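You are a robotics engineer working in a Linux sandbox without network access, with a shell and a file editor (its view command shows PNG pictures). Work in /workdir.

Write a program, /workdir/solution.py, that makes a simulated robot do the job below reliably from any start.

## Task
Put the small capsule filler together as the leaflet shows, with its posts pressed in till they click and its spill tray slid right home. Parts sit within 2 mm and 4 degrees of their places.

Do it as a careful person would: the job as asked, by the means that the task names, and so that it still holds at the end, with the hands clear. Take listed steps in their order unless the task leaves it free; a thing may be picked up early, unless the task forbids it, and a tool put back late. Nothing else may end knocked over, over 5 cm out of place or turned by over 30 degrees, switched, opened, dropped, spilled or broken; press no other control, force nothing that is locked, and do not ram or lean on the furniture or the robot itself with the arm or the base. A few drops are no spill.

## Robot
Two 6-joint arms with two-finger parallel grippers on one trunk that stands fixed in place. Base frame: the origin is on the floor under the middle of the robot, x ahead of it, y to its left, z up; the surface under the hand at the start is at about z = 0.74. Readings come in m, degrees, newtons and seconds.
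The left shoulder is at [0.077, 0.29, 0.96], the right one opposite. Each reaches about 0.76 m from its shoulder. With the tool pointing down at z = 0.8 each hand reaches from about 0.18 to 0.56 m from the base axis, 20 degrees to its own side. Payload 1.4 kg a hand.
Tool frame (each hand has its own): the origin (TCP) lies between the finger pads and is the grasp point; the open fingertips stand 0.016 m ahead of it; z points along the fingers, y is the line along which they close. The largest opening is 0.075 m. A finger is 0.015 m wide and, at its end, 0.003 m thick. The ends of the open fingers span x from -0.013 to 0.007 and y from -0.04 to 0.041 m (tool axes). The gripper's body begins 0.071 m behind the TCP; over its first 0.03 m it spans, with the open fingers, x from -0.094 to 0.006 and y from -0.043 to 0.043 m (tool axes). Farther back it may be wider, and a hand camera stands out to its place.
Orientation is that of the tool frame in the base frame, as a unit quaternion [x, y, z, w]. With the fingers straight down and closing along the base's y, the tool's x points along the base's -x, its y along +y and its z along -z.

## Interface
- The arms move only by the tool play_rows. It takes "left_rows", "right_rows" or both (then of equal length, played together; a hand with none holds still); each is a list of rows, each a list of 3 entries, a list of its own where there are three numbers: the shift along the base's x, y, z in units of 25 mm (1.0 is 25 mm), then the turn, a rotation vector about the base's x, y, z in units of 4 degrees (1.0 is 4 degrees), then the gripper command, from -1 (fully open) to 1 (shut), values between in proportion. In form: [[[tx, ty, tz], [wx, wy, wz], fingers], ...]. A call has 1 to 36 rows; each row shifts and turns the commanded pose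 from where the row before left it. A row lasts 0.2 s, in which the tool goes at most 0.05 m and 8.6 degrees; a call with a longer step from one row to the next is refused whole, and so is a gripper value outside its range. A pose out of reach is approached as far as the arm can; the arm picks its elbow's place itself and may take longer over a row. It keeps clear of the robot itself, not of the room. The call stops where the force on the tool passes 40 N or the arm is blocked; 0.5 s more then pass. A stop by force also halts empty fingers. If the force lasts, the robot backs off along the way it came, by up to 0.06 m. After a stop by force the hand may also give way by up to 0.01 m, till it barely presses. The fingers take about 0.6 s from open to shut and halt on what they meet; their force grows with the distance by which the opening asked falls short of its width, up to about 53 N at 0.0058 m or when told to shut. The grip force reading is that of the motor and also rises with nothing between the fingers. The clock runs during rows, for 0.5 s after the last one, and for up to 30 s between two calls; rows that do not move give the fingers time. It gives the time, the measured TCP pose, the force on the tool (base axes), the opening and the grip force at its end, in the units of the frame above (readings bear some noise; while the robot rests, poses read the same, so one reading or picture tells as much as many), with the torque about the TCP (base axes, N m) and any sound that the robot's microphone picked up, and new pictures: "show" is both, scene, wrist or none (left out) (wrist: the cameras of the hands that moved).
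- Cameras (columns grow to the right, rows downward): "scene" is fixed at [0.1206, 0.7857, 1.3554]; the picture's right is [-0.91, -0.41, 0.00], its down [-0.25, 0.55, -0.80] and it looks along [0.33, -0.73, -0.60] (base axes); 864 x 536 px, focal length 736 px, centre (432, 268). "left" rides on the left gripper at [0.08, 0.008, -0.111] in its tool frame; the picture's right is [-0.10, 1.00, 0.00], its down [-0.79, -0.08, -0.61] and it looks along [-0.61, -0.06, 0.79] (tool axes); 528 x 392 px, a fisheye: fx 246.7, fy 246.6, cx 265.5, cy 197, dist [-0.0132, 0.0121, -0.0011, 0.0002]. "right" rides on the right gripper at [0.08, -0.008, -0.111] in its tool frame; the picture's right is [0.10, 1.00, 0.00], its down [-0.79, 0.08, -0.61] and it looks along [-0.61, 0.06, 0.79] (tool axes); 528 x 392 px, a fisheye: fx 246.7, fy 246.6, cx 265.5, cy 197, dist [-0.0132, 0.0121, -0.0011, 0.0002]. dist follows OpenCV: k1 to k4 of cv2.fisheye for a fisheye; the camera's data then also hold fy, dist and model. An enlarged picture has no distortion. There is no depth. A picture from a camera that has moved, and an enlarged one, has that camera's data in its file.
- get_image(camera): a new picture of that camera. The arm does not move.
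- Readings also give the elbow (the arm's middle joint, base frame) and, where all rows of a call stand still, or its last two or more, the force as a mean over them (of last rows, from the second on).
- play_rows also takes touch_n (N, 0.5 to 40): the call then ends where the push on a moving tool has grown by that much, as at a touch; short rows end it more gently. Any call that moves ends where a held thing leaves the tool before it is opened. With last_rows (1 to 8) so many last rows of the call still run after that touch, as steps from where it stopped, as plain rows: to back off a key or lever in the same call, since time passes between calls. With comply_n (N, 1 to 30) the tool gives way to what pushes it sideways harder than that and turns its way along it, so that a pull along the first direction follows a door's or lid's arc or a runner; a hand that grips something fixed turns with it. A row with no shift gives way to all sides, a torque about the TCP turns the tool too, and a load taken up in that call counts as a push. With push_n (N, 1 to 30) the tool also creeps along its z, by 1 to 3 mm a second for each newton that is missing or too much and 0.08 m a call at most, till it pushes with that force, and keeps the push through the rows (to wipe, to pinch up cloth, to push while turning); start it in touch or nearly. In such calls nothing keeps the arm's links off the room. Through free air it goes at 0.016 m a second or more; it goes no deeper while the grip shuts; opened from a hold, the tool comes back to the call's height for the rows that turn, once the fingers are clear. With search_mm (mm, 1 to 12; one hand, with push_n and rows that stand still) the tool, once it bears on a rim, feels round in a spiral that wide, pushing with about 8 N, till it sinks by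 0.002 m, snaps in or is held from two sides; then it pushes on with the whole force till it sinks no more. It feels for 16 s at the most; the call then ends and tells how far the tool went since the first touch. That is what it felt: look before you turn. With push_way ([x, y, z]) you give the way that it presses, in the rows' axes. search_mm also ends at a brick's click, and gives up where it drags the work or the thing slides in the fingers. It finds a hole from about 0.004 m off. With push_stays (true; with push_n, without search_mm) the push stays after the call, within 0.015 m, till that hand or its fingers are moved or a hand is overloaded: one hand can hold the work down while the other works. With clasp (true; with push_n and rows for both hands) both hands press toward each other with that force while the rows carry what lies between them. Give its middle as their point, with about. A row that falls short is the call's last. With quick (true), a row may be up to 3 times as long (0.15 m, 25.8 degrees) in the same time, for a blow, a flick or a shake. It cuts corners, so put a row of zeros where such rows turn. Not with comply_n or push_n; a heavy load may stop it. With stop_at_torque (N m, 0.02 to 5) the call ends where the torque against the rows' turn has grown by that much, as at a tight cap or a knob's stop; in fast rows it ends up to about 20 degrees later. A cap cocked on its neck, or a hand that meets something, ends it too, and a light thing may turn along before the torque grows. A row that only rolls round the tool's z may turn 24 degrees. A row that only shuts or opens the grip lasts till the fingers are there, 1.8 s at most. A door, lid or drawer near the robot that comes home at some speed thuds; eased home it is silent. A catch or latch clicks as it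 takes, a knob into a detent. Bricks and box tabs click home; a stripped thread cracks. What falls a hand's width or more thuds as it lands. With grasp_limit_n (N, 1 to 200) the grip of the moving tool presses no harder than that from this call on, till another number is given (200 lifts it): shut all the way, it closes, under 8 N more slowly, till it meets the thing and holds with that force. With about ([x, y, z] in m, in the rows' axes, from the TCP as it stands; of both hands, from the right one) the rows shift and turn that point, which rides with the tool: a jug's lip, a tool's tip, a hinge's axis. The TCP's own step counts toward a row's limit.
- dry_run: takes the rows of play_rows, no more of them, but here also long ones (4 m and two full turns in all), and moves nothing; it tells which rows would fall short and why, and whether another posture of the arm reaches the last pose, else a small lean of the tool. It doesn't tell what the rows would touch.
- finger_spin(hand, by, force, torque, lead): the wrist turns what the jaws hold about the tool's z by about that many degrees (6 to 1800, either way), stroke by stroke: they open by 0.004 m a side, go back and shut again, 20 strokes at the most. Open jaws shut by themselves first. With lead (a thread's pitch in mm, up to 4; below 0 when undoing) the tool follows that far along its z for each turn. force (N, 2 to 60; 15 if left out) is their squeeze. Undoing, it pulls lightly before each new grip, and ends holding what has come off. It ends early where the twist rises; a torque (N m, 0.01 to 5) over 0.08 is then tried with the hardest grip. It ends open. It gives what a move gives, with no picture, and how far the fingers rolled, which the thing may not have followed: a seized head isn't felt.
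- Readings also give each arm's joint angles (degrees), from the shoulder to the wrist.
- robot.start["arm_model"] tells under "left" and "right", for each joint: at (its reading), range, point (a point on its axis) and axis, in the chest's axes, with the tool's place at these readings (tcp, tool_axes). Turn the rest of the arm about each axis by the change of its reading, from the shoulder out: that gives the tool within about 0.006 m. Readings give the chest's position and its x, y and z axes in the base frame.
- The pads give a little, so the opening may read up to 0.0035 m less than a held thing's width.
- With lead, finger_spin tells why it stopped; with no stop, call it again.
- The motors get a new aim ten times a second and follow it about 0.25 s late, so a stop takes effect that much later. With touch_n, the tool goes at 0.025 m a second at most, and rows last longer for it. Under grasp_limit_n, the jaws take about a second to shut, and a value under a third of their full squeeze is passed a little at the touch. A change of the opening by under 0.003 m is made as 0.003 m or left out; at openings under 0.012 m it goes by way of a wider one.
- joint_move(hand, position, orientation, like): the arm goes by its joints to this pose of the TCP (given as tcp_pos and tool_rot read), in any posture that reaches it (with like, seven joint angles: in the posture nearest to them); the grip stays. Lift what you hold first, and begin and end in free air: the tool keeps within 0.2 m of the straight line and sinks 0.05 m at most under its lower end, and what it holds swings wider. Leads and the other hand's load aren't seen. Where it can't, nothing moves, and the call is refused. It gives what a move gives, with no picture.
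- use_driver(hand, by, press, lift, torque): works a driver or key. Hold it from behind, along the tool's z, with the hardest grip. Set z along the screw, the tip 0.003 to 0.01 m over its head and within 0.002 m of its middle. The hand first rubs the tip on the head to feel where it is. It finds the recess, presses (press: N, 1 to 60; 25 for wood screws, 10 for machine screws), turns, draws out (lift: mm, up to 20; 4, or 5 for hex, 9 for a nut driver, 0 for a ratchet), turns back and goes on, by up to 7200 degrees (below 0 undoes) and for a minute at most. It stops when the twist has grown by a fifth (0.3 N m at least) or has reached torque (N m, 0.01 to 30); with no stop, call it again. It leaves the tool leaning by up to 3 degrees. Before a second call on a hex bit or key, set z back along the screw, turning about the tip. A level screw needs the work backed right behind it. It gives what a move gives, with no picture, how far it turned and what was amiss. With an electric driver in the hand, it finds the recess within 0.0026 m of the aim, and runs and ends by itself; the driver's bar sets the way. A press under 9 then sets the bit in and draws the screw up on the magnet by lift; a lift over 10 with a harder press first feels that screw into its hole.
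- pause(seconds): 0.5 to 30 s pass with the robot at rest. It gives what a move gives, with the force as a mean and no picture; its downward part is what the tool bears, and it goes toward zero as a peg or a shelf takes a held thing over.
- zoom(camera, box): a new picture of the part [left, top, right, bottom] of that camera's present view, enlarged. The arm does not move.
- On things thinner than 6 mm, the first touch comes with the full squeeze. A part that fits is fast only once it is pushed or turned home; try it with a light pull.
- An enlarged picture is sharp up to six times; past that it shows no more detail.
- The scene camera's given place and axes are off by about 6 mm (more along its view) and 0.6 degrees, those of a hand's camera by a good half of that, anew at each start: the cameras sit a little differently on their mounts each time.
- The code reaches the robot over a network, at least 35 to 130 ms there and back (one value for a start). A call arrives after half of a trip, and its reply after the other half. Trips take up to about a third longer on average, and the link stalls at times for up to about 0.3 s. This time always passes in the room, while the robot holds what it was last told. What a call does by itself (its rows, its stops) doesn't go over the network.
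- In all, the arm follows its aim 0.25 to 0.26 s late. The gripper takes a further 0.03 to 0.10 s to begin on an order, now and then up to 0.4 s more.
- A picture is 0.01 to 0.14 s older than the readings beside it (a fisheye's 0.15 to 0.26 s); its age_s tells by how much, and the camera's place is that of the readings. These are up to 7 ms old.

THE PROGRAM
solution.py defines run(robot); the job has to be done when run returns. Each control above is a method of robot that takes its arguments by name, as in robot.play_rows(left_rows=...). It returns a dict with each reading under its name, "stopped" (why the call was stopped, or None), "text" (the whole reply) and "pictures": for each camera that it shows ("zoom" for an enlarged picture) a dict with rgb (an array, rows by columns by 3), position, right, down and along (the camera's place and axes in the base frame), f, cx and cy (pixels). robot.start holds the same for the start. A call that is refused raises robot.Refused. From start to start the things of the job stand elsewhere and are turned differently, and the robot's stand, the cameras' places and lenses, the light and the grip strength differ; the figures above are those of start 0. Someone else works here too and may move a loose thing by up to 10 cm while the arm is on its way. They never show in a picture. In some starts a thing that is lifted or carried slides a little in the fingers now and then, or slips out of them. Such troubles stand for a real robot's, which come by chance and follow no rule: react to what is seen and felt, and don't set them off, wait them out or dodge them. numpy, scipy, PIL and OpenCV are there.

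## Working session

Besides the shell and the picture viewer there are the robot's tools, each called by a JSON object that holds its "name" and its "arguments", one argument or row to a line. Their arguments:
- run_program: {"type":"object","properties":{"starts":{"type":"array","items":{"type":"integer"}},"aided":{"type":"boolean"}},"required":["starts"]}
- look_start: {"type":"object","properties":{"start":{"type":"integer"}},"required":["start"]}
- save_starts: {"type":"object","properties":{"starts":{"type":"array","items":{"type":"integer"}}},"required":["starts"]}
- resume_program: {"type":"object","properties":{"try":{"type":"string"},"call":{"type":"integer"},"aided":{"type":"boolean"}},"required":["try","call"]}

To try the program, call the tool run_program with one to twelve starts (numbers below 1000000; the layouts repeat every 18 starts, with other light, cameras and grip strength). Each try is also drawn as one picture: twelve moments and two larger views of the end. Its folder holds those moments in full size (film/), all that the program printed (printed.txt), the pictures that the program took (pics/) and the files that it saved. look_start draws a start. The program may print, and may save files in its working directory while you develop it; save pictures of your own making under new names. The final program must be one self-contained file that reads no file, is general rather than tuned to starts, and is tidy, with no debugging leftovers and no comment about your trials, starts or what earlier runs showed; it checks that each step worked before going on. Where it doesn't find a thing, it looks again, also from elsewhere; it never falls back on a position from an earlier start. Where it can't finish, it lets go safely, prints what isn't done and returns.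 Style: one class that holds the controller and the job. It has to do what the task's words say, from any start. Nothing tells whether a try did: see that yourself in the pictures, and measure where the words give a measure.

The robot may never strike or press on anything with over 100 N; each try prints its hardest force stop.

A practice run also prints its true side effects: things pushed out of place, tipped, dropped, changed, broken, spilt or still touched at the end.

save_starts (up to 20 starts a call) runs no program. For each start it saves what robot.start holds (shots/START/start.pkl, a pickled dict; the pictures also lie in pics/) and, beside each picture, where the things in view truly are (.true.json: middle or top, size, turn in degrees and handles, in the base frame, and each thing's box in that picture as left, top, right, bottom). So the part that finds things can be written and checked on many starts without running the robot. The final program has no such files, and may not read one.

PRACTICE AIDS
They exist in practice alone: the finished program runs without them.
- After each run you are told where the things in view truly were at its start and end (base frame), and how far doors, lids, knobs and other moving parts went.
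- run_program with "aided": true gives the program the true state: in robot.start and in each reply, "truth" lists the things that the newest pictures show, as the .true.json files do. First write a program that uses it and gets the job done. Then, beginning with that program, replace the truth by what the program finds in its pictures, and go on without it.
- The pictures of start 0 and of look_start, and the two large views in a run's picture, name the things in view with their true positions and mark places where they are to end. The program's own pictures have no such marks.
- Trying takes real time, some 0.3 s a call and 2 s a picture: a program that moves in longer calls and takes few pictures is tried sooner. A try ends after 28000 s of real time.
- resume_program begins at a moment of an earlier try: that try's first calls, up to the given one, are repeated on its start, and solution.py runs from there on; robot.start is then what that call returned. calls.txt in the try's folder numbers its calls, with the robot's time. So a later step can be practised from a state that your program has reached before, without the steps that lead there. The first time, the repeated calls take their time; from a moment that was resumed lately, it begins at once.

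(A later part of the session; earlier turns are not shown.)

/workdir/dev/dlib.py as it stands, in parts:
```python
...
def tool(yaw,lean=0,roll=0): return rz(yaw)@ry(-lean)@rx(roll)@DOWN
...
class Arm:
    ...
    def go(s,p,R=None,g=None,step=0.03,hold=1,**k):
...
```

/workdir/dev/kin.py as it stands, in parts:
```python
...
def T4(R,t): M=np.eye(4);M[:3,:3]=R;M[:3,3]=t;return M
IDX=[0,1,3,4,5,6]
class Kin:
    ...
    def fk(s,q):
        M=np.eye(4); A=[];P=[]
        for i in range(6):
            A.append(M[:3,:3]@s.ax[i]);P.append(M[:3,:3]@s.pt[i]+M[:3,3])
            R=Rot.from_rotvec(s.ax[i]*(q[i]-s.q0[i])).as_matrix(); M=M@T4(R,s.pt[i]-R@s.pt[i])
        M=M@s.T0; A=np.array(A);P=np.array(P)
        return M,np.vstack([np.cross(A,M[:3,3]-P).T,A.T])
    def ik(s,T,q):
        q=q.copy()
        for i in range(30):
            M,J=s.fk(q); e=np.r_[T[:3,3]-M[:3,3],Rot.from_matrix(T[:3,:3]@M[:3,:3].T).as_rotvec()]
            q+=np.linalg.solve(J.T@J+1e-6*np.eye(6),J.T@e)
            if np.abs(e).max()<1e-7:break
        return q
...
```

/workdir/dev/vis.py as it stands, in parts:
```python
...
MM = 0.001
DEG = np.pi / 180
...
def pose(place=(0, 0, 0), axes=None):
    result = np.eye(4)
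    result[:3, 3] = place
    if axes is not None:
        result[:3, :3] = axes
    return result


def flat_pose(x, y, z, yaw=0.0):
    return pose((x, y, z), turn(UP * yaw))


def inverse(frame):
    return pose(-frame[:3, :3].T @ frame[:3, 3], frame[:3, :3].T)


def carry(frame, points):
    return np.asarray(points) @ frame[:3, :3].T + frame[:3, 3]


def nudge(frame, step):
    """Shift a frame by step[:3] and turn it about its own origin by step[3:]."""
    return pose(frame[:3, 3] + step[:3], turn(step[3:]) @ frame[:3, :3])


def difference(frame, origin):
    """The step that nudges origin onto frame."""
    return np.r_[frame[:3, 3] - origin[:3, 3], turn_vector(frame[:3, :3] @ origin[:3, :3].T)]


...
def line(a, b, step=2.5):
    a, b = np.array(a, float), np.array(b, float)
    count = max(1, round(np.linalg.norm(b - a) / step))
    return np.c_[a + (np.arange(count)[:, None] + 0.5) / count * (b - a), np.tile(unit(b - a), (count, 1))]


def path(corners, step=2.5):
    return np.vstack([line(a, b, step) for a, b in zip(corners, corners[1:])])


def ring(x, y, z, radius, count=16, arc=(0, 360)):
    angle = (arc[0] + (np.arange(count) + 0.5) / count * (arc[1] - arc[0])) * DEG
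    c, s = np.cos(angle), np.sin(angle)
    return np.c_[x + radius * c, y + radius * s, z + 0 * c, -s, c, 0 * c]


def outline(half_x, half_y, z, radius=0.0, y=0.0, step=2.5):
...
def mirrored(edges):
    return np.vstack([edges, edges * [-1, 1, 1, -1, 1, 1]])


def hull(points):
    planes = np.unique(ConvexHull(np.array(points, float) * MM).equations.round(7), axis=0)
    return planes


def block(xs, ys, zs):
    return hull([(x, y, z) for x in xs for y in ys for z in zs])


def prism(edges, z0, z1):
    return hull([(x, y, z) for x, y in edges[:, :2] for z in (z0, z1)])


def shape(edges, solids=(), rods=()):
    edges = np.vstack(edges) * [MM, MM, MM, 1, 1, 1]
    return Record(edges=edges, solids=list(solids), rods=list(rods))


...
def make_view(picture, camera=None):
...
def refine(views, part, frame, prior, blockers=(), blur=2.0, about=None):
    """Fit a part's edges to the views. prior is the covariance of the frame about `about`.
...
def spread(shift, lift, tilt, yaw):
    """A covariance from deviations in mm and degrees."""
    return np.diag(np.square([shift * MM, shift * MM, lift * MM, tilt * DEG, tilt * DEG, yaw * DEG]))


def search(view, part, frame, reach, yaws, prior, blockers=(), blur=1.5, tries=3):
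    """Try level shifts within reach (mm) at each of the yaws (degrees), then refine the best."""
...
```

View /workdir/pics/m.png

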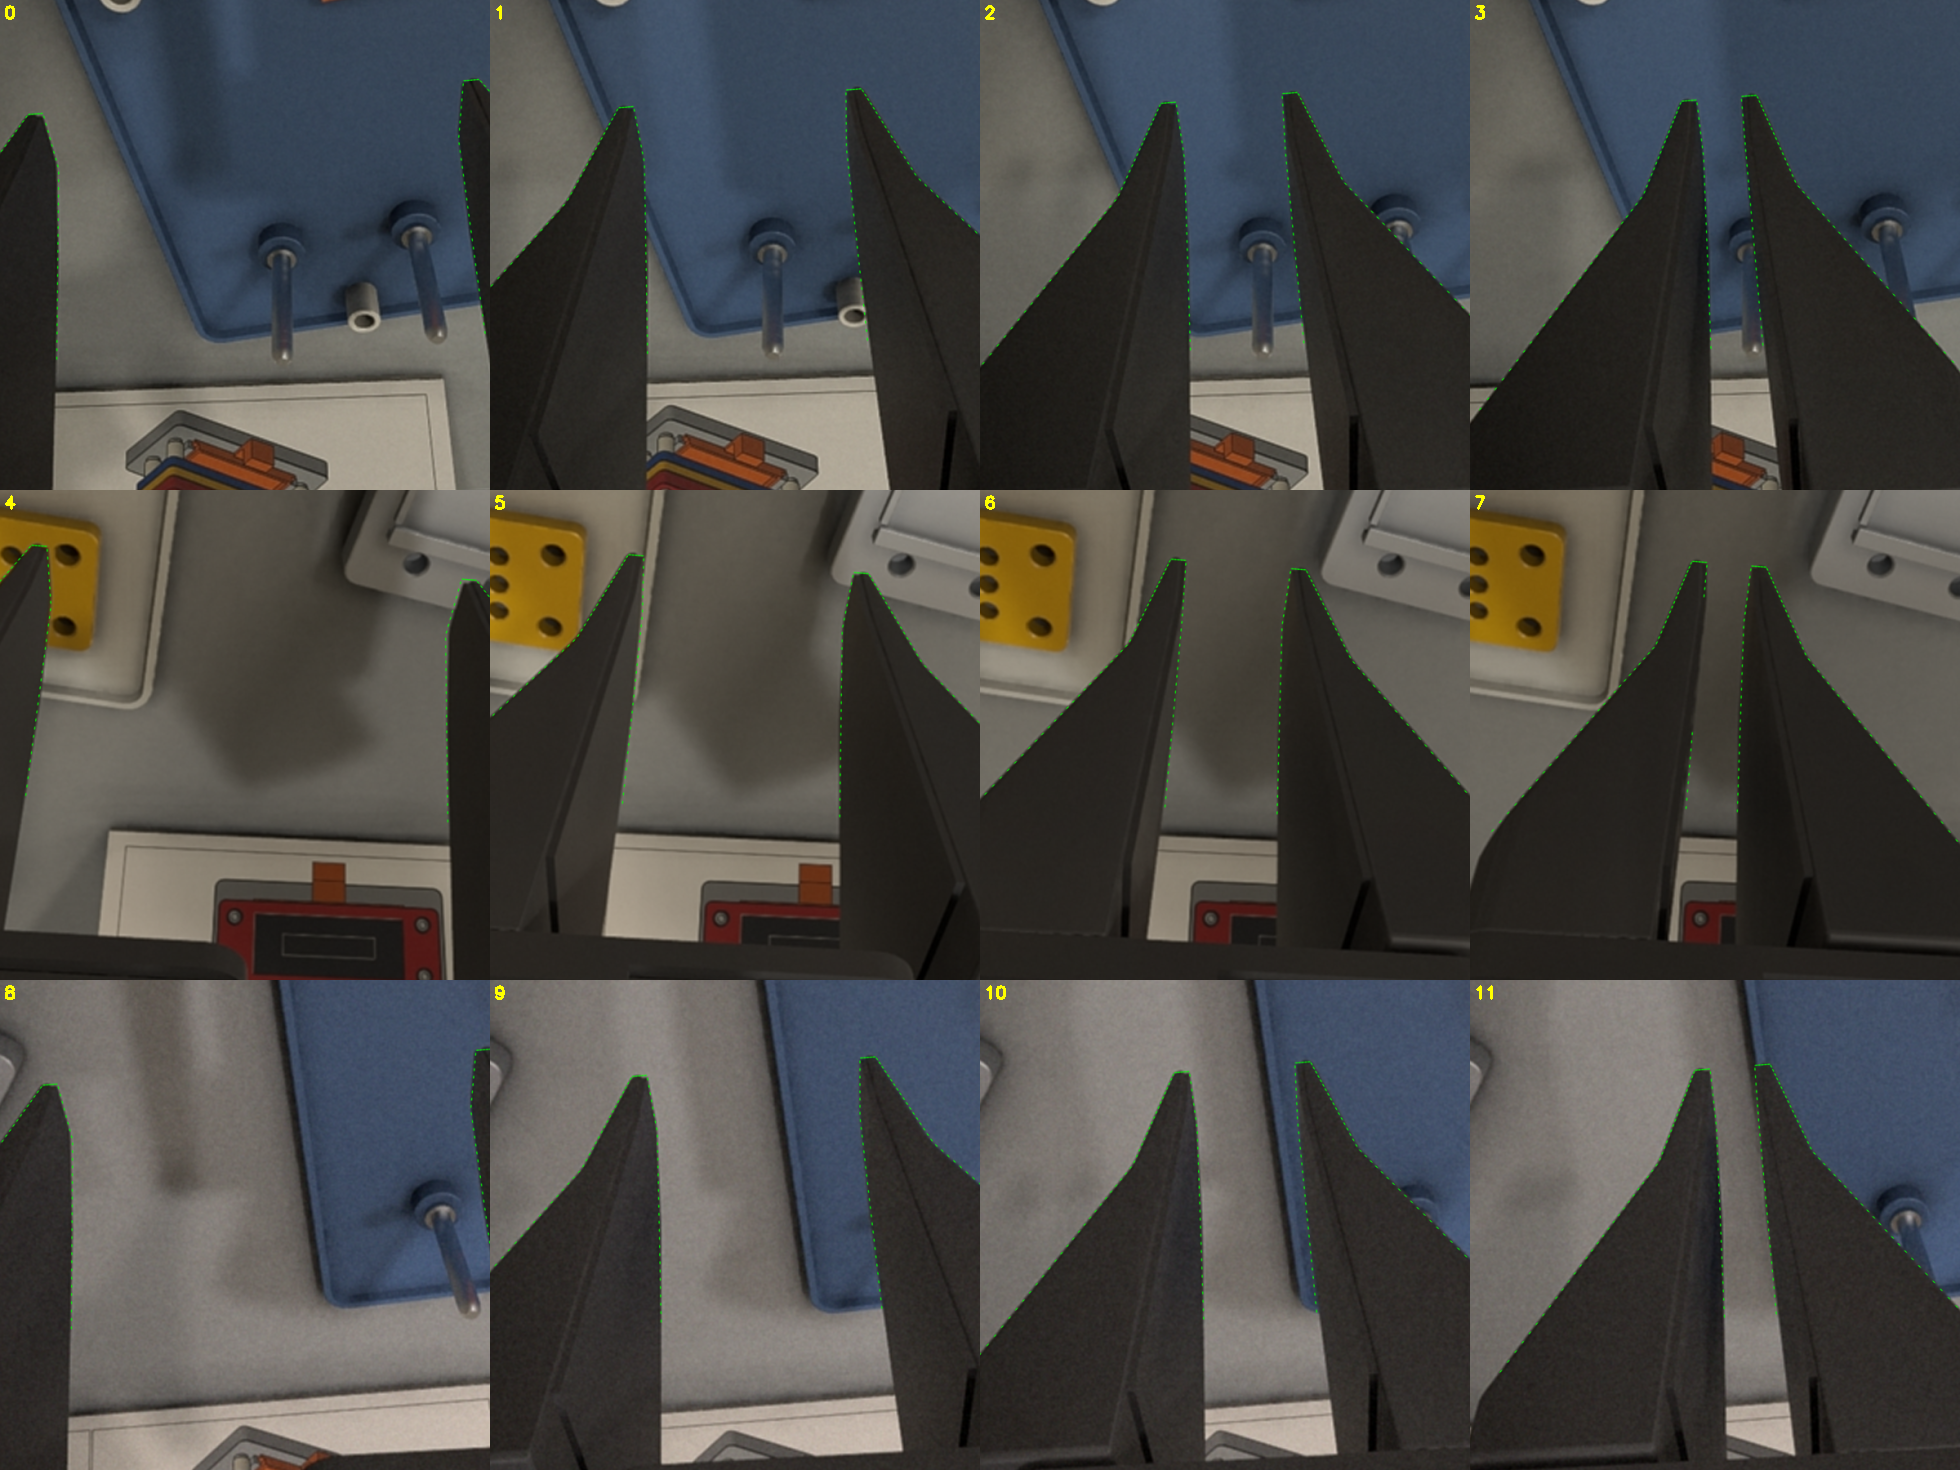

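```bash
cd /workdir; cat > dev/shapes.py <<'E'
from vis import *

# ---- the parts (mm, origin at the middle of the underside)

POST_PLACES = [(x, y) for x in (62, -62) for y in (-16, 16)]
BASE_TOP, PIN, COLLAR, POST_LENGTH, SPACER_LENGTH = 15.8, 10, 2, 67, 18


def base_shape():
    lip = [(47.7, -23.9, 22), (54.15, -23.9, 22), (54.15, 30.9, 22), (47.7, 30.9, 22), (47.7, -23.9, 22)]
    edges = [outline(75.6, 39.8, z, 6.2) for z in (1.5, 15.5)]
    edges += [ring(x, y, BASE_TOP, 5, 20) for x, y in POST_PLACES]
    edges += [mirrored(path(lip)), mirrored(line((54.15, -23.9, BASE_TOP), (54.15, 30.9, BASE_TOP)))]
    edges += [line((-47.5, y, z), (47.5, y, z)) for y in (28.65, 30.9) for z in (BASE_TOP, 19.5)]
    solids = [prism(outline(75.6, 39.8, 0, 6.2), 1.5, 15.5), block((-47.5, 47.5), (28.65, 30.9), (15, 19.5))]
    for side in (1, -1):
        solids += [block((side * x, side * 54.15), (-23.9, 30.9), (z, 22)) for x, z in ((47.7, 19.5), (51, 15))]
    return shape(edges, solids)


def spill_shape():
    edges = [outline(45.9, 28, 7.5), outline(43.5, 25.6, 7.5), outline(43.5, 25.6, 2.7),
             line((-45.9, 28, 0), (45.9, 28, 0)), mirrored(line((11, -28, 0), (45.9, -28, 0))),
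             mirrored(line((45.9, -28, 2.5), (45.9, 28, 2.5)))]
    for z in (0, 2.5):
        edges += [mirrored(path([(45.9, -28, z), (50, -28, z), (50, 24, z), (47, 28, z)])),
                  mirrored(line((11, -28, z), (11, -41.5, z)))]
    edges += [outline(10.75, 5.85, z, 1, -48, 1.5) for z in (0.7, 17.3)]
    edges += [mirrored(line((10.75, y, 2.6), (10.75, y, 17), 1.5)) for y in (-42.15, -53.85)]
    solids = [hull([(side * x, y, z) for side in (1, -1) for x, y in ((50, -28), (50, 24), (47, 28)) for z in (0, 2.5)]),
              block((-11, 11), (-42, -27), (0, 2.5)), block((-10.75, 10.75), (-53.85, -42.15), (0.7, 17.3))]
    for side in (1, -1):
        solids += [block((-45.9, 45.9), (side * 25.6, side * 28), (1, 7.5)), block((side * 43.5, side * 45.9), (-28, 28), (1, 7.5))]
    return shape(edges, solids)


def plate_shape(thickness):
    edges = [outline(73, 26.85, z, 5.2) for z in (0.6, thickness - 0.3)]
    edges += [ring(x, y, thickness, 4.42, 16) for x, y in POST_PLACES]
    edges += [ring(12 * i - 42, 12 * j, thickness, 3.78, 8) for i in range(8) for j in (-1, 0, 1)]
    return shape(edges, [prism(outline(73, 26.85, 0, 5.2), 0.6, thickness - 0.3)])


def tamper_shape():
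    edges = [outline(49, 18.8, z, step=2) for z in (12.4, 16.6)] + [outline(30, 6, 34, 2, step=4)]
    return shape(edges, [block((-49, 49), (-18.8, 18.8), (12.4, 16.6)), block((-30, 30), (-6, 6), (16, 34))])


def cylinder(radius, z0, z1, x=0, y=0):
    return prism(ring(x, y, 0, radius / np.cos(np.pi / 20) - 0.05, 20), z0, z1)


def spacer_shape():
    edges = [ring(0, 0, z, radius, 24) for z in (0, SPACER_LENGTH) for radius in (7, 4.4)]
    return shape(edges, [cylinder(7, 0, SPACER_LENGTH)], [(0, 0, 0, SPACER_LENGTH, 7)])


def post_shape(shaft=4, collar=6, pin=4, tip=2.3, taper=4, c0=10, c1=12):
    edges = [ring(0, 0, z, collar, 24) for z in (c0, c1)] + [ring(0, 0, POST_LENGTH, tip, 12), ring(0, 0, 0.8, pin, 16)]
    solids = [cylinder(shaft, c1, POST_LENGTH - taper), cylinder(collar, c0, c1), cylinder(pin, 0.8, c0)]
    return shape(edges, solids, [(0, 0, c1, POST_LENGTH - taper, shaft), (0, 0, 0.8, c0, pin)])


def finger_shape(gap):
    """Both fingers in the tool's frame."""
    levels = [(16, 7, -5.3, 0, 2.7), (-11, 6.7, -29, 0.65, 7.6), (-50, 6, -80, 3.3, 24.1)]
    edges, solids = [], []
    for side in (1, -1):
        tip, knee, root = ([(x, side * (gap / 2 + y), z) for x, y in ((front, inner), (front, outer), (back, outer), (back, inner))]
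                           for z, front, back, inner, outer in levels)
        edges += [path([tip[1], knee[1], root[1]], 1.5), line(tip[3], knee[3], 1.5), line(tip[0], tip[1], 0.6), line(tip[0], tip[3], 1.5)]
        solids += [hull(tip + knee), hull(knee + root)]
    return shape(edges, solids)
E
cat > dev/cal0.py <<'E'
import sys; sys.path.insert(0,'/workdir/dev')
from shapes import *
from kin import Kin,IDX
import pickle,glob
np.set_printoptions(precision=2,suppress=True,linewidth=200)
U=np.array([MM,MM,MM,DEG,DEG,DEG])
parts={'filler base':(base_shape(),(0,0,-.011),.74),'spill tray':(spill_shape(),(0,.013,-.009),.744),
 'narrow body plate':(plate_shape(9),(0,0,-.0045),.744),'narrow middle plate':(plate_shape(9),(0,0,-.0045),.744),'narrow capping plate':(plate_shape(12),(0,0,-.006),.744),
 'narrow tamper':(tamper_shape(),(0,0,-.017),.744),'spacer':(spacer_shape(),(0,0,-.009),.744)}
out={}
for d in sorted(glob.glob('/workdir/runs/008_*'))+['/workdir/runs/004_start0']:
    n=int(d.split('start')[1]); st=pickle.load(open(f'/workdir/shots/{n}/start.pkl','rb'))
    for h in ('left','right'):
        try: L=pickle.load(open(f'{d}/{h}.pkl','rb'))
        except: continue
        K=Kin(st,h); D=[]
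        for e in L:
            t=e['tag']
            if '004' in d:
                if len(D)>=18: break
                t=dict(name='narrow body plate',centre=[0.366,-0.209,0.748],yaw=-93)
            if not isinstance(t,dict) or t['name'] not in parts: continue
            part,off,z=parts[t['name']]
            v=make_view(e['pic']);F=flat_pose(*t['centre'],t['yaw']*DEG)@pose(off); F[2,3]=z
            fit=search(v,part,F,24,[-6,-4,-2,0,2,4,6] if t['name']!='spacer' else [0],spread(20,10,4,4),blur=2,tries=5)
            fit=refine([v],part,fit.frame,spread(20,10,4,4),blur=1.5)
            r=e['r'];T=pose(r[h+'_tcp_pos'],Rotation.from_quat(r[h+'_tool_rot']).as_matrix())
            q=K.ik(T,np.radians(np.array(r[h+'_joint angles'])[IDX])); qc=K.ik(pose(*e['cmd']),q)
            print(d[-11:],h,t['name'][-10:],round(fit.score,2),difference(fit.frame,F)/U,np.degrees(q).round(0))
            if fit.score>0.42: D.append(dict(q=q,qc=qc,mount=inverse(K.fk(q)[0])@v.camera,rel=inverse(v.camera)@fit.frame,info=fit.info,F=F,name=t['name'],cam=v.camera))
        out[d[-11:]+h]=(K,D)
pickle.dump(out,open('/workdir/dev/cal0.pkl','wb'))
E
python3 dev/cal0.py | tail -45
```

```text
008_start13 right ping plate 0.76 [-6.29 -5.19 -0.31 -0.14  1.96 -3.48] [ 29.  19. 117.  42.  89. -52.]
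008_start13 right ping plate 0.83 [-3.44 -0.48 -4.56  1.67  1.9  -3.15] [ 27.   3. 141.  16.  99.  24.]
008_start13 right row tamper 0.86 [-4.48  1.32 -2.2   0.6   3.38 -3.76] [ 1. 41. 82. 55. 90.  1.]
008_start13 right row tamper 0.56 [-5.94 -0.63 -6.36 -0.31  0.55 -4.1 ] [  6.  33.  95.  50.  89. -54.]
008_start13 right row tamper 0.6 [  1.41   0.32 -10.51   2.52   1.3   -3.05] [  4.  17. 123.  19.  98.  22.]
/008_start2 left iller base 0.52 [-8.62  5.24  3.23 -0.24  2.31  4.4 ] [31. 47. 66. 67. 90. -0.]
/008_start2 left iller base 0.6 [-3.74  5.2   2.47 -0.63  1.88  4.61] [25. 40. 83. 56. 90. 54.]
/008_start2 left iller base 0.54 [-6.78  9.84 -0.03 -1.27  3.44  4.12] [ 37.  40.  83.  56.  90. -54.]
/008_start2 left iller base 0.45 [-5.27  7.94 -3.17 -1.28  3.85  3.44] [ 31.  22. 115.  23.  90.  -0.]
/008_start2 left spill tray 0.67 [-2.51 -3.69  3.19 -2.11  1.73  4.14] [ -8.  15. 123.  41.  90.   0.]
/008_start2 left spill tray 0.62 [ 3.66 -4.75  3.7  -2.31  0.96  4.14] [-22.   6. 133.  40.  90.  56.]
/008_start2 left spill tray 0.71 [-7.05  1.17  0.09 -1.53  2.75  3.86] [  5.   7. 133.  40.  90. -56.]
/008_start2 left spill tray 0.66 [-4.21 -1.83 -2.32 -3.22  2.03  3.28] [ -7. -14. 151.  24.  89.  -7.]
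/008_start2 left spacer 0.85 [ 2.08 -7.21  1.32 -2.81 -0.76  1.44] [-33.  13. 120.  39.  89.  -7.]
/008_start2 left spacer 0.84 [-5.37 -2.61  0.84 -2.64  1.52  2.19] [  3.  16. 116.  39.  89.  -8.]
/008_start2 right body plate 0.71 [ 7.32  5.49 -6.01  1.35 -0.51  1.91] [ 17.  27. 105.  47.  90.   0.]
/008_start2 right body plate 0.73 [ 2.94 12.82 -6.57  1.37  0.01  1.9 ] [ 24.  20. 116.  44.  90. -53.]
/008_start2 right body plate 0.79 [ 8.82  2.31 -3.02  0.49 -0.04  1.97] [ 20.   4. 139.  18.  97.  22.]
/008_start2 right ddle plate 0.76 [ 8.58  2.85 -6.77  1.56 -0.44  1.71] [13. 43. 78. 58. 90.  1.]
/008_start2 right ddle plate 0.75 [ 4.34 13.11 -7.4   1.83 -0.44  2.02] [ 18.  34.  93.  52.  90. -54.]
/008_start2 right ddle plate 0.82 [ 9.92  0.32 -3.18  0.48 -0.15  1.87] [ 16.  19. 120.  23.  97.  21.]
/008_start2 right ping plate 0.72 [ 4.59  7.73 -6.39  1.35  0.34  1.95] [ 24.  13. 126.  41.  90.   1.]
/008_start2 right ping plate 0.74 [ 0.72 14.04 -6.01  1.1   0.6   2.01] [ 33.   5. 135.  40.  90. -51.]
/008_start2 right ping plate 0.42 [ -1.83 -22.05  -2.33   0.85  -0.11   1.79] [ 28.  -9. 151.  22.  94.   7.]
/008_start2 right row tamper 0.76 [  8.59   0.82 -11.9    2.03  -0.39   2.22] [ -8.  45.  75.  63.  88. -15.]
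/008_start2 right row tamper 0.78 [ 5.    9.29 -9.7   1.06 -0.37  2.36] [ -2.  34.  93.  55.  91. -68.]
/008_start2 right row tamper 0.63 [10.35 -3.41 -6.47  0.56  1.13  2.32] [ -6.  20. 117.  26.  94.   6.]
/004_start0 right body plate 0.64 [-1.63  4.49 -1.67  0.05 -3.87 -1.66] [14. 30. 94. 56. 90. 13.]
/004_start0 right body plate 0.66 [-2.24  4.43 -2.12  0.1  -3.17 -1.71] [14. 33. 97. 49. 91. 14.]
/004_start0 right body plate 0.51 [-1.7   5.07 -0.23 -1.   -2.22 -1.74] [13. 33. 74. 72. 91. 13.]
/004_start0 right body plate 0.57 [-4.15  4.17 -0.76 -0.05 -1.29 -1.38] [ 20.  33.  92.  55.  90. -10.]
/004_start0 right body plate 0.68 [-3.45  1.7  -0.58  0.39 -0.92 -1.29] [ 24.  30.  97.  53.  90. -35.]
/004_start0 right body plate 0.65 [-1.6   0.3  -0.06  0.64 -0.89 -1.41] [ 28.  23. 107.  50.  90. -61.]
/004_start0 right body plate 0.59 [ 0.46 -0.37  0.02  0.92 -0.49 -1.52] [ 31.  16. 118.  47.  90. -88.]
/004_start0 right body plate 0.67 [-3.8  -0.08 -1.14  0.3  -0.7  -1.7 ] [ 25.  29.  98.  53.  90. -36.]
/004_start0 right body plate 0.64 [-2.27  3.69 -1.41 -0.03 -3.53 -1.75] [14. 30. 94. 56. 90. 13.]
/004_start0 right body plate 0.67 [ 1.63  5.09 -1.12  0.04 -2.9  -1.75] [  7.  27. 103.  51.  90.  47.]
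/004_start0 right body plate 0.74 [ 4.95  4.13 -0.13  0.58 -1.12 -1.69] [  3.  17. 116.  47.  90.  83.]
/004_start0 right body plate 0.63 [-2.65  5.54 -1.42 -0.13 -3.66 -1.37] [13. 30. 94. 55. 90. 14.]
/004_start0 right body plate 0.81 [-0.81  6.25 -0.87  0.65 -1.24 -1.54] [ 17.   9. 123.  29.  96.  16.]
/004_start0 right body plate 0.56 [-5.43  3.49 -0.11 -0.74 -1.33 -1.39] [12. 56. 55. 87. 87. 11.]
/004_start0 right body plate 0.44 [-2.26  4.74 -3.01  1.93 -0.6  -2.01] [11. 51. 59. 69. 90. 11.]
/004_start0 right body plate 0.73 [-2.17  4.12 -0.09  0.05 -1.11 -1.61] [ 17.  17. 115.  48.  90.  16.]
/004_start0 right body plate 0.72 [-5.06  7.11 -2.08  0.52 -2.97 -1.32] [26. 35. 87. 57. 90. 26.]
/004_start0 right body plate 0.71 [ 0.18  1.12 -0.54 -0.94 -2.07 -2.01] [ 0. 28. 99. 53. 90.  1.]
```

```bash
cd /workdir; cat > dev/cal1.py <<'E'
import sys; sys.path.insert(0,'/workdir/dev')
from shapes import *
from kin import Kin,IDX
import pickle
from scipy.optimize import least_squares
np.set_printoptions(precision=2,suppress=True,linewidth=200)
U=np.array([MM,MM,MM,DEG,DEG,DEG])
out=pickle.load(open('/workdir/dev/cal0.pkl','rb'))
mode=sys.argv[1]
allr=[]
for key,(K,D) in out.items():
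    D=[d for d in D if d['name']!='spacer']
    names=sorted(set(d['name'] for d in D))
    def res(x,show=False):
        r=[x[:6]/2,x[6:9]/3,x[9:12]/.5,x[12:18]/(.5 if 'b' in mode else 1e-3),x[18:21]/(2 if 'f' in mode else 1e-3)]; R=[]
        for d in D:
            q=d['q']+x[:6]*DEG+np.sign(d['qc']-d['q'])*x[12:18]*DEG
            T,J=K.fk(d['q']); com=carry(T,[-.04,0,-.11])
            w=J[2]+np.cross(J[3:].T,com-T[:3,3])[:,2]
            q[1:4]+=x[18:21]*DEG*w[1:4]/np.array([.4,.25,.1])
            C=K.fk(q)[0]@nudge(d['mount'],x[6:12]*U); k=21+3*names.index(d['name'])
            F=nudge(d['F'],np.r_[x[k:k+2],0,0,0,x[k+2]]*U); e=difference(C@d['rel'],F)/U
            S=np.linalg.inv(d['info']*np.outer(U,U)+1e-6*np.eye(6))+np.diag([.7,.7,.7,.3,.3,.3])**2
            r.append(np.linalg.solve(np.linalg.cholesky(S),e)); R.append(e)
            if show: print('    ',d['name'][-10:],e,np.sqrt(np.diag(S)),np.degrees(d['qc']-d['q']))
        r.append(x[21:]/(3 if 't' in mode else 30))
        return np.array(R) if show is None else np.concatenate(r)
    s=least_squares(res,np.zeros(21+3*len(names)),loss='soft_l1',f_scale=2)
    R=res(s.x,None); allr.append(R)
    print(key,s.x[:6],s.x[6:12],s.x[12:18] if 'b' in mode else '',s.x[18:21] if 'f' in mode else '','rms',np.sqrt((R**2).mean(0)))
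    if 'v' in mode and '004' in key: res(s.x,True)
print(np.median(np.abs(np.vstack(allr)),0)*1.48)
E
python3 dev/cal1.py tv;python3 dev/cal1.py tf; python3 dev/cal1.py tbf
```

```text
/008_start0left [-0.68  0.69 -0.29 -1.87 -1.64  3.17] [-0.22 -2.88 -0.11  0.03 -0.07 -0.01]   rms [0.52 0.5  0.27 0.26 0.42 0.19]
/008_start0right [-0.32  0.12  0.24  0.39 -0.19 -1.94] [-3.85 -0.63 -3.09  0.02  0.21 -0.06]   rms [0.59 0.68 2.13 0.23 1.16 0.17]
008_start10left [-0.94  1.06 -0.12  1.62 -0.6   1.33] [-1.59 -3.03 -2.97 -0.06  0.5   0.07]   rms [0.7  0.35 0.43 0.63 0.24 0.11]
008_start10right [-0.5  -0.2   0.42 -0.4  -1.33 -2.33] [-2.92 -0.2   0.11  0.35  0.32 -0.11]   rms [0.18 0.39 1.17 0.46 1.21 0.27]
008_start12left [ 0.27  0.08  0.55  0.48  1.48 -1.64] [ 3.49 -3.51  1.11 -0.18  0.35  0.31]   rms [0.45 0.4  0.22 0.65 0.5  0.15]
008_start12right [-0.32 -0.15  1.04 -2.55 -0.58 -0.01] [ 1.67 -1.91 -2.72 -0.11 -0.43  0.1 ]   rms [0.32 0.58 2.03 0.48 0.45 0.18]
008_start13left [-0.86  0.68 -0.3  -3.4  -1.64  1.38] [-3.29 -1.2   1.19 -0.4  -0.05 -0.02]   rms [0.55 0.46 0.6  0.45 0.44 0.21]
008_start13right [ 0.63  0.31  0.52 -2.1   0.81 -3.77] [-0.05  0.23 -4.38 -0.06 -0.46 -0.19]   rms [0.74 0.68 2.59 0.27 0.6  0.17]
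/008_start2left [ 1.63 -0.36  0.63 -2.6   1.58 -3.33] [-1.74 -1.53  0.03 -0.28  0.22  0.25]   rms [0.46 0.68 0.31 0.42 0.36 0.15]
/008_start2right [ 0.15 -0.71  0.47  0.06  1.16  0.4 ] [ 6.66  1.98 -5.51 -0.12  0.56 -0.1 ]   rms [2.23 8.05 1.29 0.4  0.54 0.18]
/004_start0right [-0.18  0.45  0.84  0.36 -0.16 -1.27] [-4.04 -1.69 -5.25 -0.05 -0.06  0.05]   rms [0.46 0.7  0.64 0.59 1.18 0.21]
     body plate [ 0.5  -0.05 -0.54 -0.11 -2.29 -0.05] [0.71 0.7  0.74 0.43 0.61 0.31] [-0.13  0.63 -0.28 -0.34 -0.47 -0.02]
     body plate [ 0.18 -0.33 -0.72 -0.09 -1.59 -0.11] [0.7  0.7  0.73 0.4  0.58 0.31] [-0.19  0.66  0.71 -0.56 -0.55 -0.08]
     body plate [ 0.14  0.14  1.31 -1.16 -0.63 -0.12] [0.71 0.7  0.75 0.47 1.08 0.31] [-0.12  0.97 -0.33  0.07 -0.51 -0.  ]
     body plate [-0.42  0.92  0.5  -0.36  0.3   0.22] [0.7  0.7  0.74 0.42 0.63 0.31] [ 0.02 -0.78  0.94 -0.64 -0.3  -0.8 ]
     body plate [ 0.02  0.34  0.38 -0.05  0.67  0.31] [0.71 0.7  0.74 0.41 0.87 0.31] [ 0.45 -0.74  0.3  -0.01 -0.04 -0.21]
     body plate [0.2  0.49 0.3  0.08 0.69 0.18] [0.71 0.7  0.74 0.42 0.81 0.31] [ 0.24 -0.68  0.48 -0.28 -0.02 -0.49]
     body plate [-0.14  0.48 -0.29  0.27  1.08  0.06] [0.7  0.7  0.73 0.41 0.62 0.31] [ 0.41 -0.89  0.71 -0.64  0.07 -0.52]
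     body plate [-0.42 -1.49 -0.18 -0.17  0.87 -0.1 ] [0.71 0.7  0.74 0.41 0.87 0.31] [-0.13  0.62 -0.68  0.53 -0.07  0.54]
     body plate [-0.04 -0.9  -0.24 -0.21 -1.94 -0.14] [0.7  0.7  0.74 0.43 0.61 0.31] [-0.23  0.19 -0.51  0.5  -0.28  0.22]
     body plate [ 0.79 -0.26 -0.14  0.02 -1.31 -0.15] [0.71 0.7  0.73 0.41 0.6  0.31] [-0.39 -1.04  0.59 -0.32 -0.25  0.2 ]
     body plate [ 0.23 -0.13  0.16  0.61  0.48 -0.1 ] [0.7  0.7  0.73 0.4  0.62 0.31] [-0.24 -0.76  0.32 -0.12 -0.26  0.31]
     body plate [-0.58  0.89 -0.27 -0.29 -2.08  0.23] [0.7  0.7  0.74 0.43 0.61 0.31] [ 0.21  0.61 -0.81  0.54 -0.08 -0.71]
     body plate [-0.94  0.65 -0.7  -0.04  0.31  0.05] [0.71 0.7  0.73 0.38 0.4  0.33] [ 0.09 -0.77  0.35 -0.1   0.2   0.15]
     body plate [-0.5  -0.24  1.42 -0.49  0.26  0.09] [0.7  0.7  0.75 0.46 0.71 0.31] [-0.43  3.59 -5.38  3.75 -0.67 -0.72]
     body plate [ 0.87 -1.19 -0.31  1.81  0.99 -0.44] [0.7  0.7  0.72 0.38 0.51 0.31] [-0.29  0.59 -2.34  1.9   0.2  -0.18]
     body plate [-0.11  0.35 -0.19 -0.21  0.44 -0.01] [0.72 0.7  0.74 0.41 0.41 0.34] [-0.17 -0.11 -1.46  1.81  0.41 -0.06]
     body plate [-0.36  0.38 -0.62 -0.01 -1.48  0.29] [0.72 0.72 0.84 0.49 0.75 0.32] [-0.23  2.25 -3.56  2.74  0.07 -0.12]
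     body plate [ 0.37 -1.08  1.01 -0.75 -0.48 -0.4 ] [0.72 0.74 0.89 0.46 0.79 0.32] [-0.31  0.46 -1.82  1.7  -0.35 -0.54]
[0.44 0.62 0.65 0.31 0.49 0.19]
/008_start0left [-0.57 -1.42  0.45 -2.12 -1.62  3.24] [-1.17 -2.86  1.22  0.02  0.06 -0.01]  [-1.17 -0.48  0.15] rms [0.43 0.53 0.26 0.2  0.22 0.19]
/008_start0right [-0.28  0.39 -0.04  0.82 -0.03 -1.77] [-3.29 -0.72 -1.49 -0.11  0.09 -0.05]  [ 0.11  0.4  -0.7 ] rms [0.51 0.67 2.16 0.22 1.21 0.17]
008_start10left [-0.91  0.18  0.5   1.83 -0.61  1.37] [-1.74 -2.98 -1.27 -0.05  0.51  0.07]  [-0.55  0.54 -0.76] rms [0.66 0.33 0.39 0.63 0.19 0.11]
008_start10right [-0.52  0.26 -0.64 -0.42 -1.3  -2.35] [-3.02 -0.05 -0.07  0.31  0.32 -0.12]  [ 0.4  -1.01  0.22] rms [0.19 0.39 1.15 0.46 1.19 0.27]
008_start12left [ 0.25  0.25  0.55  0.46  1.48 -1.64] [ 3.56 -3.52  0.91 -0.18  0.34  0.31]  [0.11 0.05 0.04] rms [0.44 0.4  0.21 0.66 0.51 0.15]
008_start12right [-0.3  -1.82  1.69 -2.69 -0.63 -0.27] [ 1.05 -1.91 -1.86 -0.11 -0.28  0.08]  [-1.12 -0.12 -0.08] rms [0.41 0.54 1.94 0.49 0.4  0.18]
008_start13left [-0.54 -2.77  0.86 -4.3  -1.53  1.45] [-4.85 -1.19  1.78 -0.33  0.06 -0.03]  [-1.79 -1.66  0.88] rms [0.25 0.52 0.26 0.41 0.29 0.21]
008_start13right [ 0.7  -1.46  3.06 -1.86  0.8  -3.89] [ 0.29 -0.04 -1.55 -0.09 -0.45 -0.18]  [-1.17  2.38 -0.98] rms [0.67 0.69 2.43 0.26 0.6  0.17]
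/008_start2left [ 1.67 -0.81  1.09 -3.06  1.6  -3.3 ] [-2.24 -1.43 -1.43 -0.25  0.29  0.24]  [-0.24 -0.29  0.64] rms [0.43 0.74 0.33 0.39 0.3  0.15]
/008_start2right [ 0.22 -0.46  1.61  0.43  1.21  0.67] [ 7.42  1.62 -4.71 -0.13  0.4  -0.06]  [ 0.05  1.76 -0.56] rms [2.13 7.96 1.3  0.39 0.54 0.18]
/004_start0right [-0.13 -1.12  2.2   0.86 -0.17 -1.25] [-4.28 -1.72 -2.13 -0.03 -0.04  0.05]  [-1.1   1.35 -0.97] rms [0.38 0.64 0.56 0.59 1.16 0.21]
[0.4  0.6  0.55 0.31 0.43 0.18]
/008_start0left [-0.63 -1.34  0.55 -2.04 -1.59  3.14] [-0.79 -2.88  1.06  0.04  0.11 -0.01] [ 0.1  -0.08  0.03  0.11 -0.08 -0.14] [-1.18 -0.33  0.13] rms [0.4  0.51 0.26 0.22 0.24 0.11]
/008_start0right [-0.23  0.18 -0.07  0.92 -0.01 -1.79] [-3.51 -0.97 -0.86 -0.12  0.06 -0.04] [-0.06  0.01  0.02 -0.05 -0.09 -0.13] [ 0.    0.36 -0.72] rms [0.4  0.53 2.17 0.22 1.21 0.09]
008_start10left [-0.85  1.01 -0.21  2.53 -0.66  0.78] [-1.72 -3.29 -0.25 -0.09  0.38  0.12] [-0.03 -0.05 -0.07 -0.18  0.27 -0.05] [-0.24  0.92  0.14] rms [0.6  0.44 0.28 0.53 0.23 0.06]
008_start10right [-0.51  0.65 -0.79 -0.37 -1.23 -2.31] [-2.71 -0.26 -0.05  0.25  0.27 -0.1 ] [-0.05  0.27 -0.05  0.02 -0.06 -0.15] [ 0.81 -0.92  0.06] rms [0.36 0.43 0.62 0.46 0.97 0.24]
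008_start12left [ 0.26  0.25  0.5   0.47  1.47 -1.45] [ 3.67 -3.42  1.02 -0.17  0.33  0.29] [ 0.06  0.02  0.03 -0.03  0.07 -0.13] [0.12 0.08 0.02] rms [0.32 0.47 0.21 0.65 0.5  0.12]
008_start12right [-0.26 -1.79  1.63 -2.6  -0.68 -0.32] [ 0.43 -2.13 -1.91 -0.06 -0.29  0.1 ] [-0.14 -0.1   0.09  0.14  0.   -0.05] [-1.11 -0.26  0.11] rms [0.37 0.44 1.94 0.49 0.41 0.14]
008_start13left [-0.55 -2.52  0.89 -4.27 -1.58  1.63] [-5.36 -0.98  1.97 -0.38 -0.01 -0.05] [-0.12 -0.13 -0.06  0.01  0.17 -0.1 ] [-1.64 -1.71  0.77] rms [0.16 0.25 0.32 0.29 0.25 0.15]
008_start13right [ 0.74 -1.65  3.03 -1.79  0.79 -3.93] [-0.07 -0.24 -0.95 -0.07 -0.48 -0.17] [-0.06 -0.1   0.12  0.07  0.02 -0.04] [-1.32  2.2  -0.98] rms [0.7  0.72 2.29 0.26 0.6  0.14]
/008_start2left [ 1.69 -0.9   0.81 -3.19  1.58 -3.  ] [-3.1  -1.09 -1.75 -0.26  0.29  0.21] [-0.17  0.03 -0.07 -0.06  0.09  0.01] [-0.21 -0.9   0.76] rms [0.22 0.35 0.29 0.37 0.3  0.11]
/008_start2right [ 0.22 -0.84  1.23  0.38  1.17  0.73] [ 6.99  1.29 -4.78 -0.11  0.27 -0.04] [ 0.01  0.25  0.01 -0.02 -0.14 -0.08] [-0.1   1.02 -0.25] rms [1.83 7.62 0.82 0.41 0.44 0.12]
/004_start0right [-0.23 -0.49  1.34  0.78 -0.18 -1.24] [-4.69 -1.73 -3.03  0.01 -0.02  0.04] [-0.13 -0.03 -0.03 -0.05  0.04  0.  ] [-0.77  0.76 -0.65] rms [0.34 0.46 0.53 0.58 1.16 0.16]
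[0.39 0.5  0.48 0.27 0.43 0.12]
```

```bash
cd /workdir; python3 - <<'E'
import json,numpy as np
for i in range(18):
    o={}
    for c in ('scene','left','right'):
        for x in json.load(open(f'shots/{i}/pics/000_{c}.true.json'))['things']:
            if x['name'] in('filler leaflet','post tray','plate tray','filler base'): o[x['name']]=(x['centre'][:2],x['yaw'])+((x['size'],x['tilt'],x['foot_top_z']) if 'leaf' in x['name'] else ())
    print(i,[o.get(k) for k in ('filler leaflet','post tray','plate tray','filler base')])
E
cp dev/vis.py dev/vis_old.py; sed -i 's/^from vis import/from vis_old import/' dev/models.py; mkdir -p dev/old; cp dev/shapes.py dev/old/
cat > solution.py <<'E'
import sys; sys.path.insert(0,'/workdir/dev')
from kin import *
def run(robot):
    L=Arm(robot,'left');R=Arm(robot,'right');K=Kin(robot.start,'left')
    R.go([0.32,-0.3,0.96],tool(0))
    L.go([0.38,0.3,0.9],tool(0))
    for lean,z in ((0,0.77),(0,0.85),(25,0.77),(-25,0.8)):
        last=None
        for x in np.arange(0.42,0.72,0.01):
            T=T4(tool(0,lean),[x,0.3,z]); w=Rot.from_matrix(T[:3,:3]@L.R.T).as_rotvec(degrees=True)
            r=robot.dry_run(left_rows=[[list((T[:3,3]-L.p)/.025),list(w/4),-1]])
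            q=np.degrees(K.ik(T,np.radians(L.q[IDX]))).round(0)
            if r.get('left hand would fall short'): print(lean,z,x,last,q,r['text'][:400]); break
            last=q
E
```

```text
0 [None, ([0.372, 0.266], -77.0), ([0.364, -0.245], -93.0), ([0.363, 0.0], 171.0)]
1 [None, ([0.445, 0.227], -81.0), ([0.459, -0.333], -82.0), ([0.441, -0.068], 99.0)]
2 [None, ([0.343, 0.338], -85.0), ([0.344, -0.249], -91.0), ([0.401, 0.092], -139.0)]
3 [None, ([0.37, 0.387], -87.0), ([0.392, -0.172], -85.0), ([0.451, 0.101], -52.0)]
4 [None, ([0.441, 0.311], -96.0), ([0.479, -0.204], -81.0), ([0.496, 0.051], 7.0)]
5 [None, ([0.45, 0.332], -88.0), ([0.473, -0.253], -95.0), ([0.443, 0.042], 63.0)]
6 [None, ([0.36, 0.175], -90.0), ([0.373, -0.414], -94.0), ([0.439, -0.152], -65.0)]
7 [None, ([0.417, 0.156], -83.0), ([0.391, -0.352], -94.0), ([0.42, -0.105], -111.0)]
8 [None, ([0.409, 0.326], -89.0), ([0.408, -0.273], -80.0), ([0.439, 0.015], -121.0)]
9 [None, ([0.399, 0.175], -83.0), ([0.389, -0.373], -91.0), ([0.463, -0.085], -53.0)]
10 [None, ([0.377, 0.343], -86.0), ([0.355, -0.235], -70.0), ([0.42, 0.036], -38.0)]
11 [None, ([0.346, 0.247], -87.0), ([0.4, -0.357], -95.0), ([0.443, -0.021], -157.0)]
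12 [None, ([0.353, 0.307], -81.0), ([0.348, -0.213], -81.0), ([0.337, 0.049], 56.0)]
13 [None, ([0.431, 0.33], -97.0), ([0.435, -0.204], -82.0), ([0.378, 0.051], 178.0)]
14 [None, ([0.462, 0.227], -88.0), ([0.47, -0.331], -69.0), ([0.489, -0.035], -46.0)]
15 [None, ([0.46, 0.225], -90.0), ([0.467, -0.351], -105.0), ([0.438, -0.076], 95.0)]
16 [None, ([0.411, 0.278], -91.0), ([0.425, -0.278], -96.0), ([0.403, 0.003], -93.0)]
17 [None, ([0.46, 0.325], -90.0), ([0.503, -0.228], -90.0), ([0.528, 0.025], 19.0)]
```

{"name": "run_program", "arguments": {
  "starts": [1],
  "aided": true
}}

```text
start 1: the program ran to its end; ended at 9 s after 58 calls; force stops 0; side effects: none; picture: runs/012_start1/film.png
truly, at the start (base frame, m): filler base middle [0.441, -0.068, 0.751], turned 99.0 degrees; spill tray middle [0.383, 0.217, 0.753], turned -81.0 degrees; spacer middle [0.494, 0.196, 0.753], turned -67.0 degrees; spacer middle [0.529, 0.352, 0.753], turned -164.0 degrees; spacer middle [0.468, 0.141, 0.753], turned -61.0 degrees; spacer middle [0.343, 0.122, 0.753], turned -113.0 degrees; narrow body plate middle [0.454, -0.298, 0.748], turned -82.0 degrees; narrow middle plate middle [0.535, -0.286, 0.748], turned -82.0 degrees; narrow capping plate middle [0.373, -0.31, 0.75], turned -82.0 degrees; narrow tamper middle [0.375, -0.461, 0.761], turned 6.0 degrees; guide post middle [0.516, 0.323, 0.777], turned -81.0 degrees; guide post middle [0.525, 0.268, 0.777], turned -81.0 degrees; guide post middle [0.533, 0.212, 0.777], turned -81.0 degrees; guide post middle [0.542, 0.157, 0.777], turned -81.0 degrees; plate tray middle [0.459, -0.333, 0.744], turned -82.0 degrees; post tray middle [0.445, 0.227, 0.747], turned -81.0 degrees
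truly, at the end (base frame, m): filler base middle [0.441, -0.068, 0.751], turned 99.0 degrees; spill tray middle [0.383, 0.217, 0.753], turned -81.0 degrees; spacer middle [0.494, 0.196, 0.753], turned -67.0 degrees; spacer middle [0.529, 0.352, 0.753], turned -164.0 degrees; spacer middle [0.468, 0.141, 0.753], turned -61.0 degrees; spacer middle [0.343, 0.122, 0.753], turned -113.0 degrees; narrow body plate middle [0.454, -0.298, 0.748], turned -82.0 degrees; narrow middle plate middle [0.535, -0.286, 0.748], turned -82.0 degrees; narrow capping plate middle [0.373, -0.31, 0.75], turned -82.0 degrees; narrow tamper middle [0.375, -0.461, 0.761], turned 6.0 degrees; guide post middle [0.516, 0.323, 0.777], turned -81.0 degrees; guide post middle [0.525, 0.268, 0.777], turned -81.0 degrees; guide post middle [0.533, 0.212, 0.777], turned -81.0 degrees; guide post middle [0.542, 0.157, 0.777], turned -81.0 degrees; post tray middle [0.445, 0.227, 0.747], turned -81.0 degrees; plate tray middle [0.459, -0.333, 0.744], turned -82.0 degrees
0 0.77 0.56 [-0. 84. 15. 81. 90. -0.] [-0. 73. 38. 69. 90. -0.] left hand would fall short: row 1 (row 1: the arm can't take that pose from this posture; short by 0.013 m and 0.0 degrees; no clear posture reaches the last pose from here; it does with the tool turned by [11.0, -11.0, 0.0] degrees about the base axes)
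0 0.85 0.54 [-0. 67. 30. 82. 90. -0.] [-0. 70. 25. 85. 90. -0.] left hand would fall short: row 1 (row 1: joint 4 at its end (1 is at the shoulder); short by 0.004 m and 0.0 degrees; no clear posture reaches the last pose from here; it does with the tool turned by [11.0, -11.0, 0.0] degrees about the base axes)
25 0.77 0.6600000000000001 [-0. 76. 31. 48. 90. -0.] [-0. 81. 22. 52. 90. -0.] left hand would fall short: row 1 (row 1: the arm is stretched; short by 0.006 m and 0.0 degrees; no clear posture reaches the last pose from here; it does with the tool turned by [10.0, -11.0, 4.0] degrees about the base axes)
-25 0.8 0.44 [-0. 69. 48. 88. 90. -0.] [-0. 73. 40. 92. 90. -0.] left hand would fall short: row 1 (row 1: joint 4 at its end (1 is at the shoulder); short by 0.006 m and 2.0 degrees; no clear posture reaches the last pose from here; it does with the tool turned by [10.0, -11.0, -4.0] degrees about the base axes)
```

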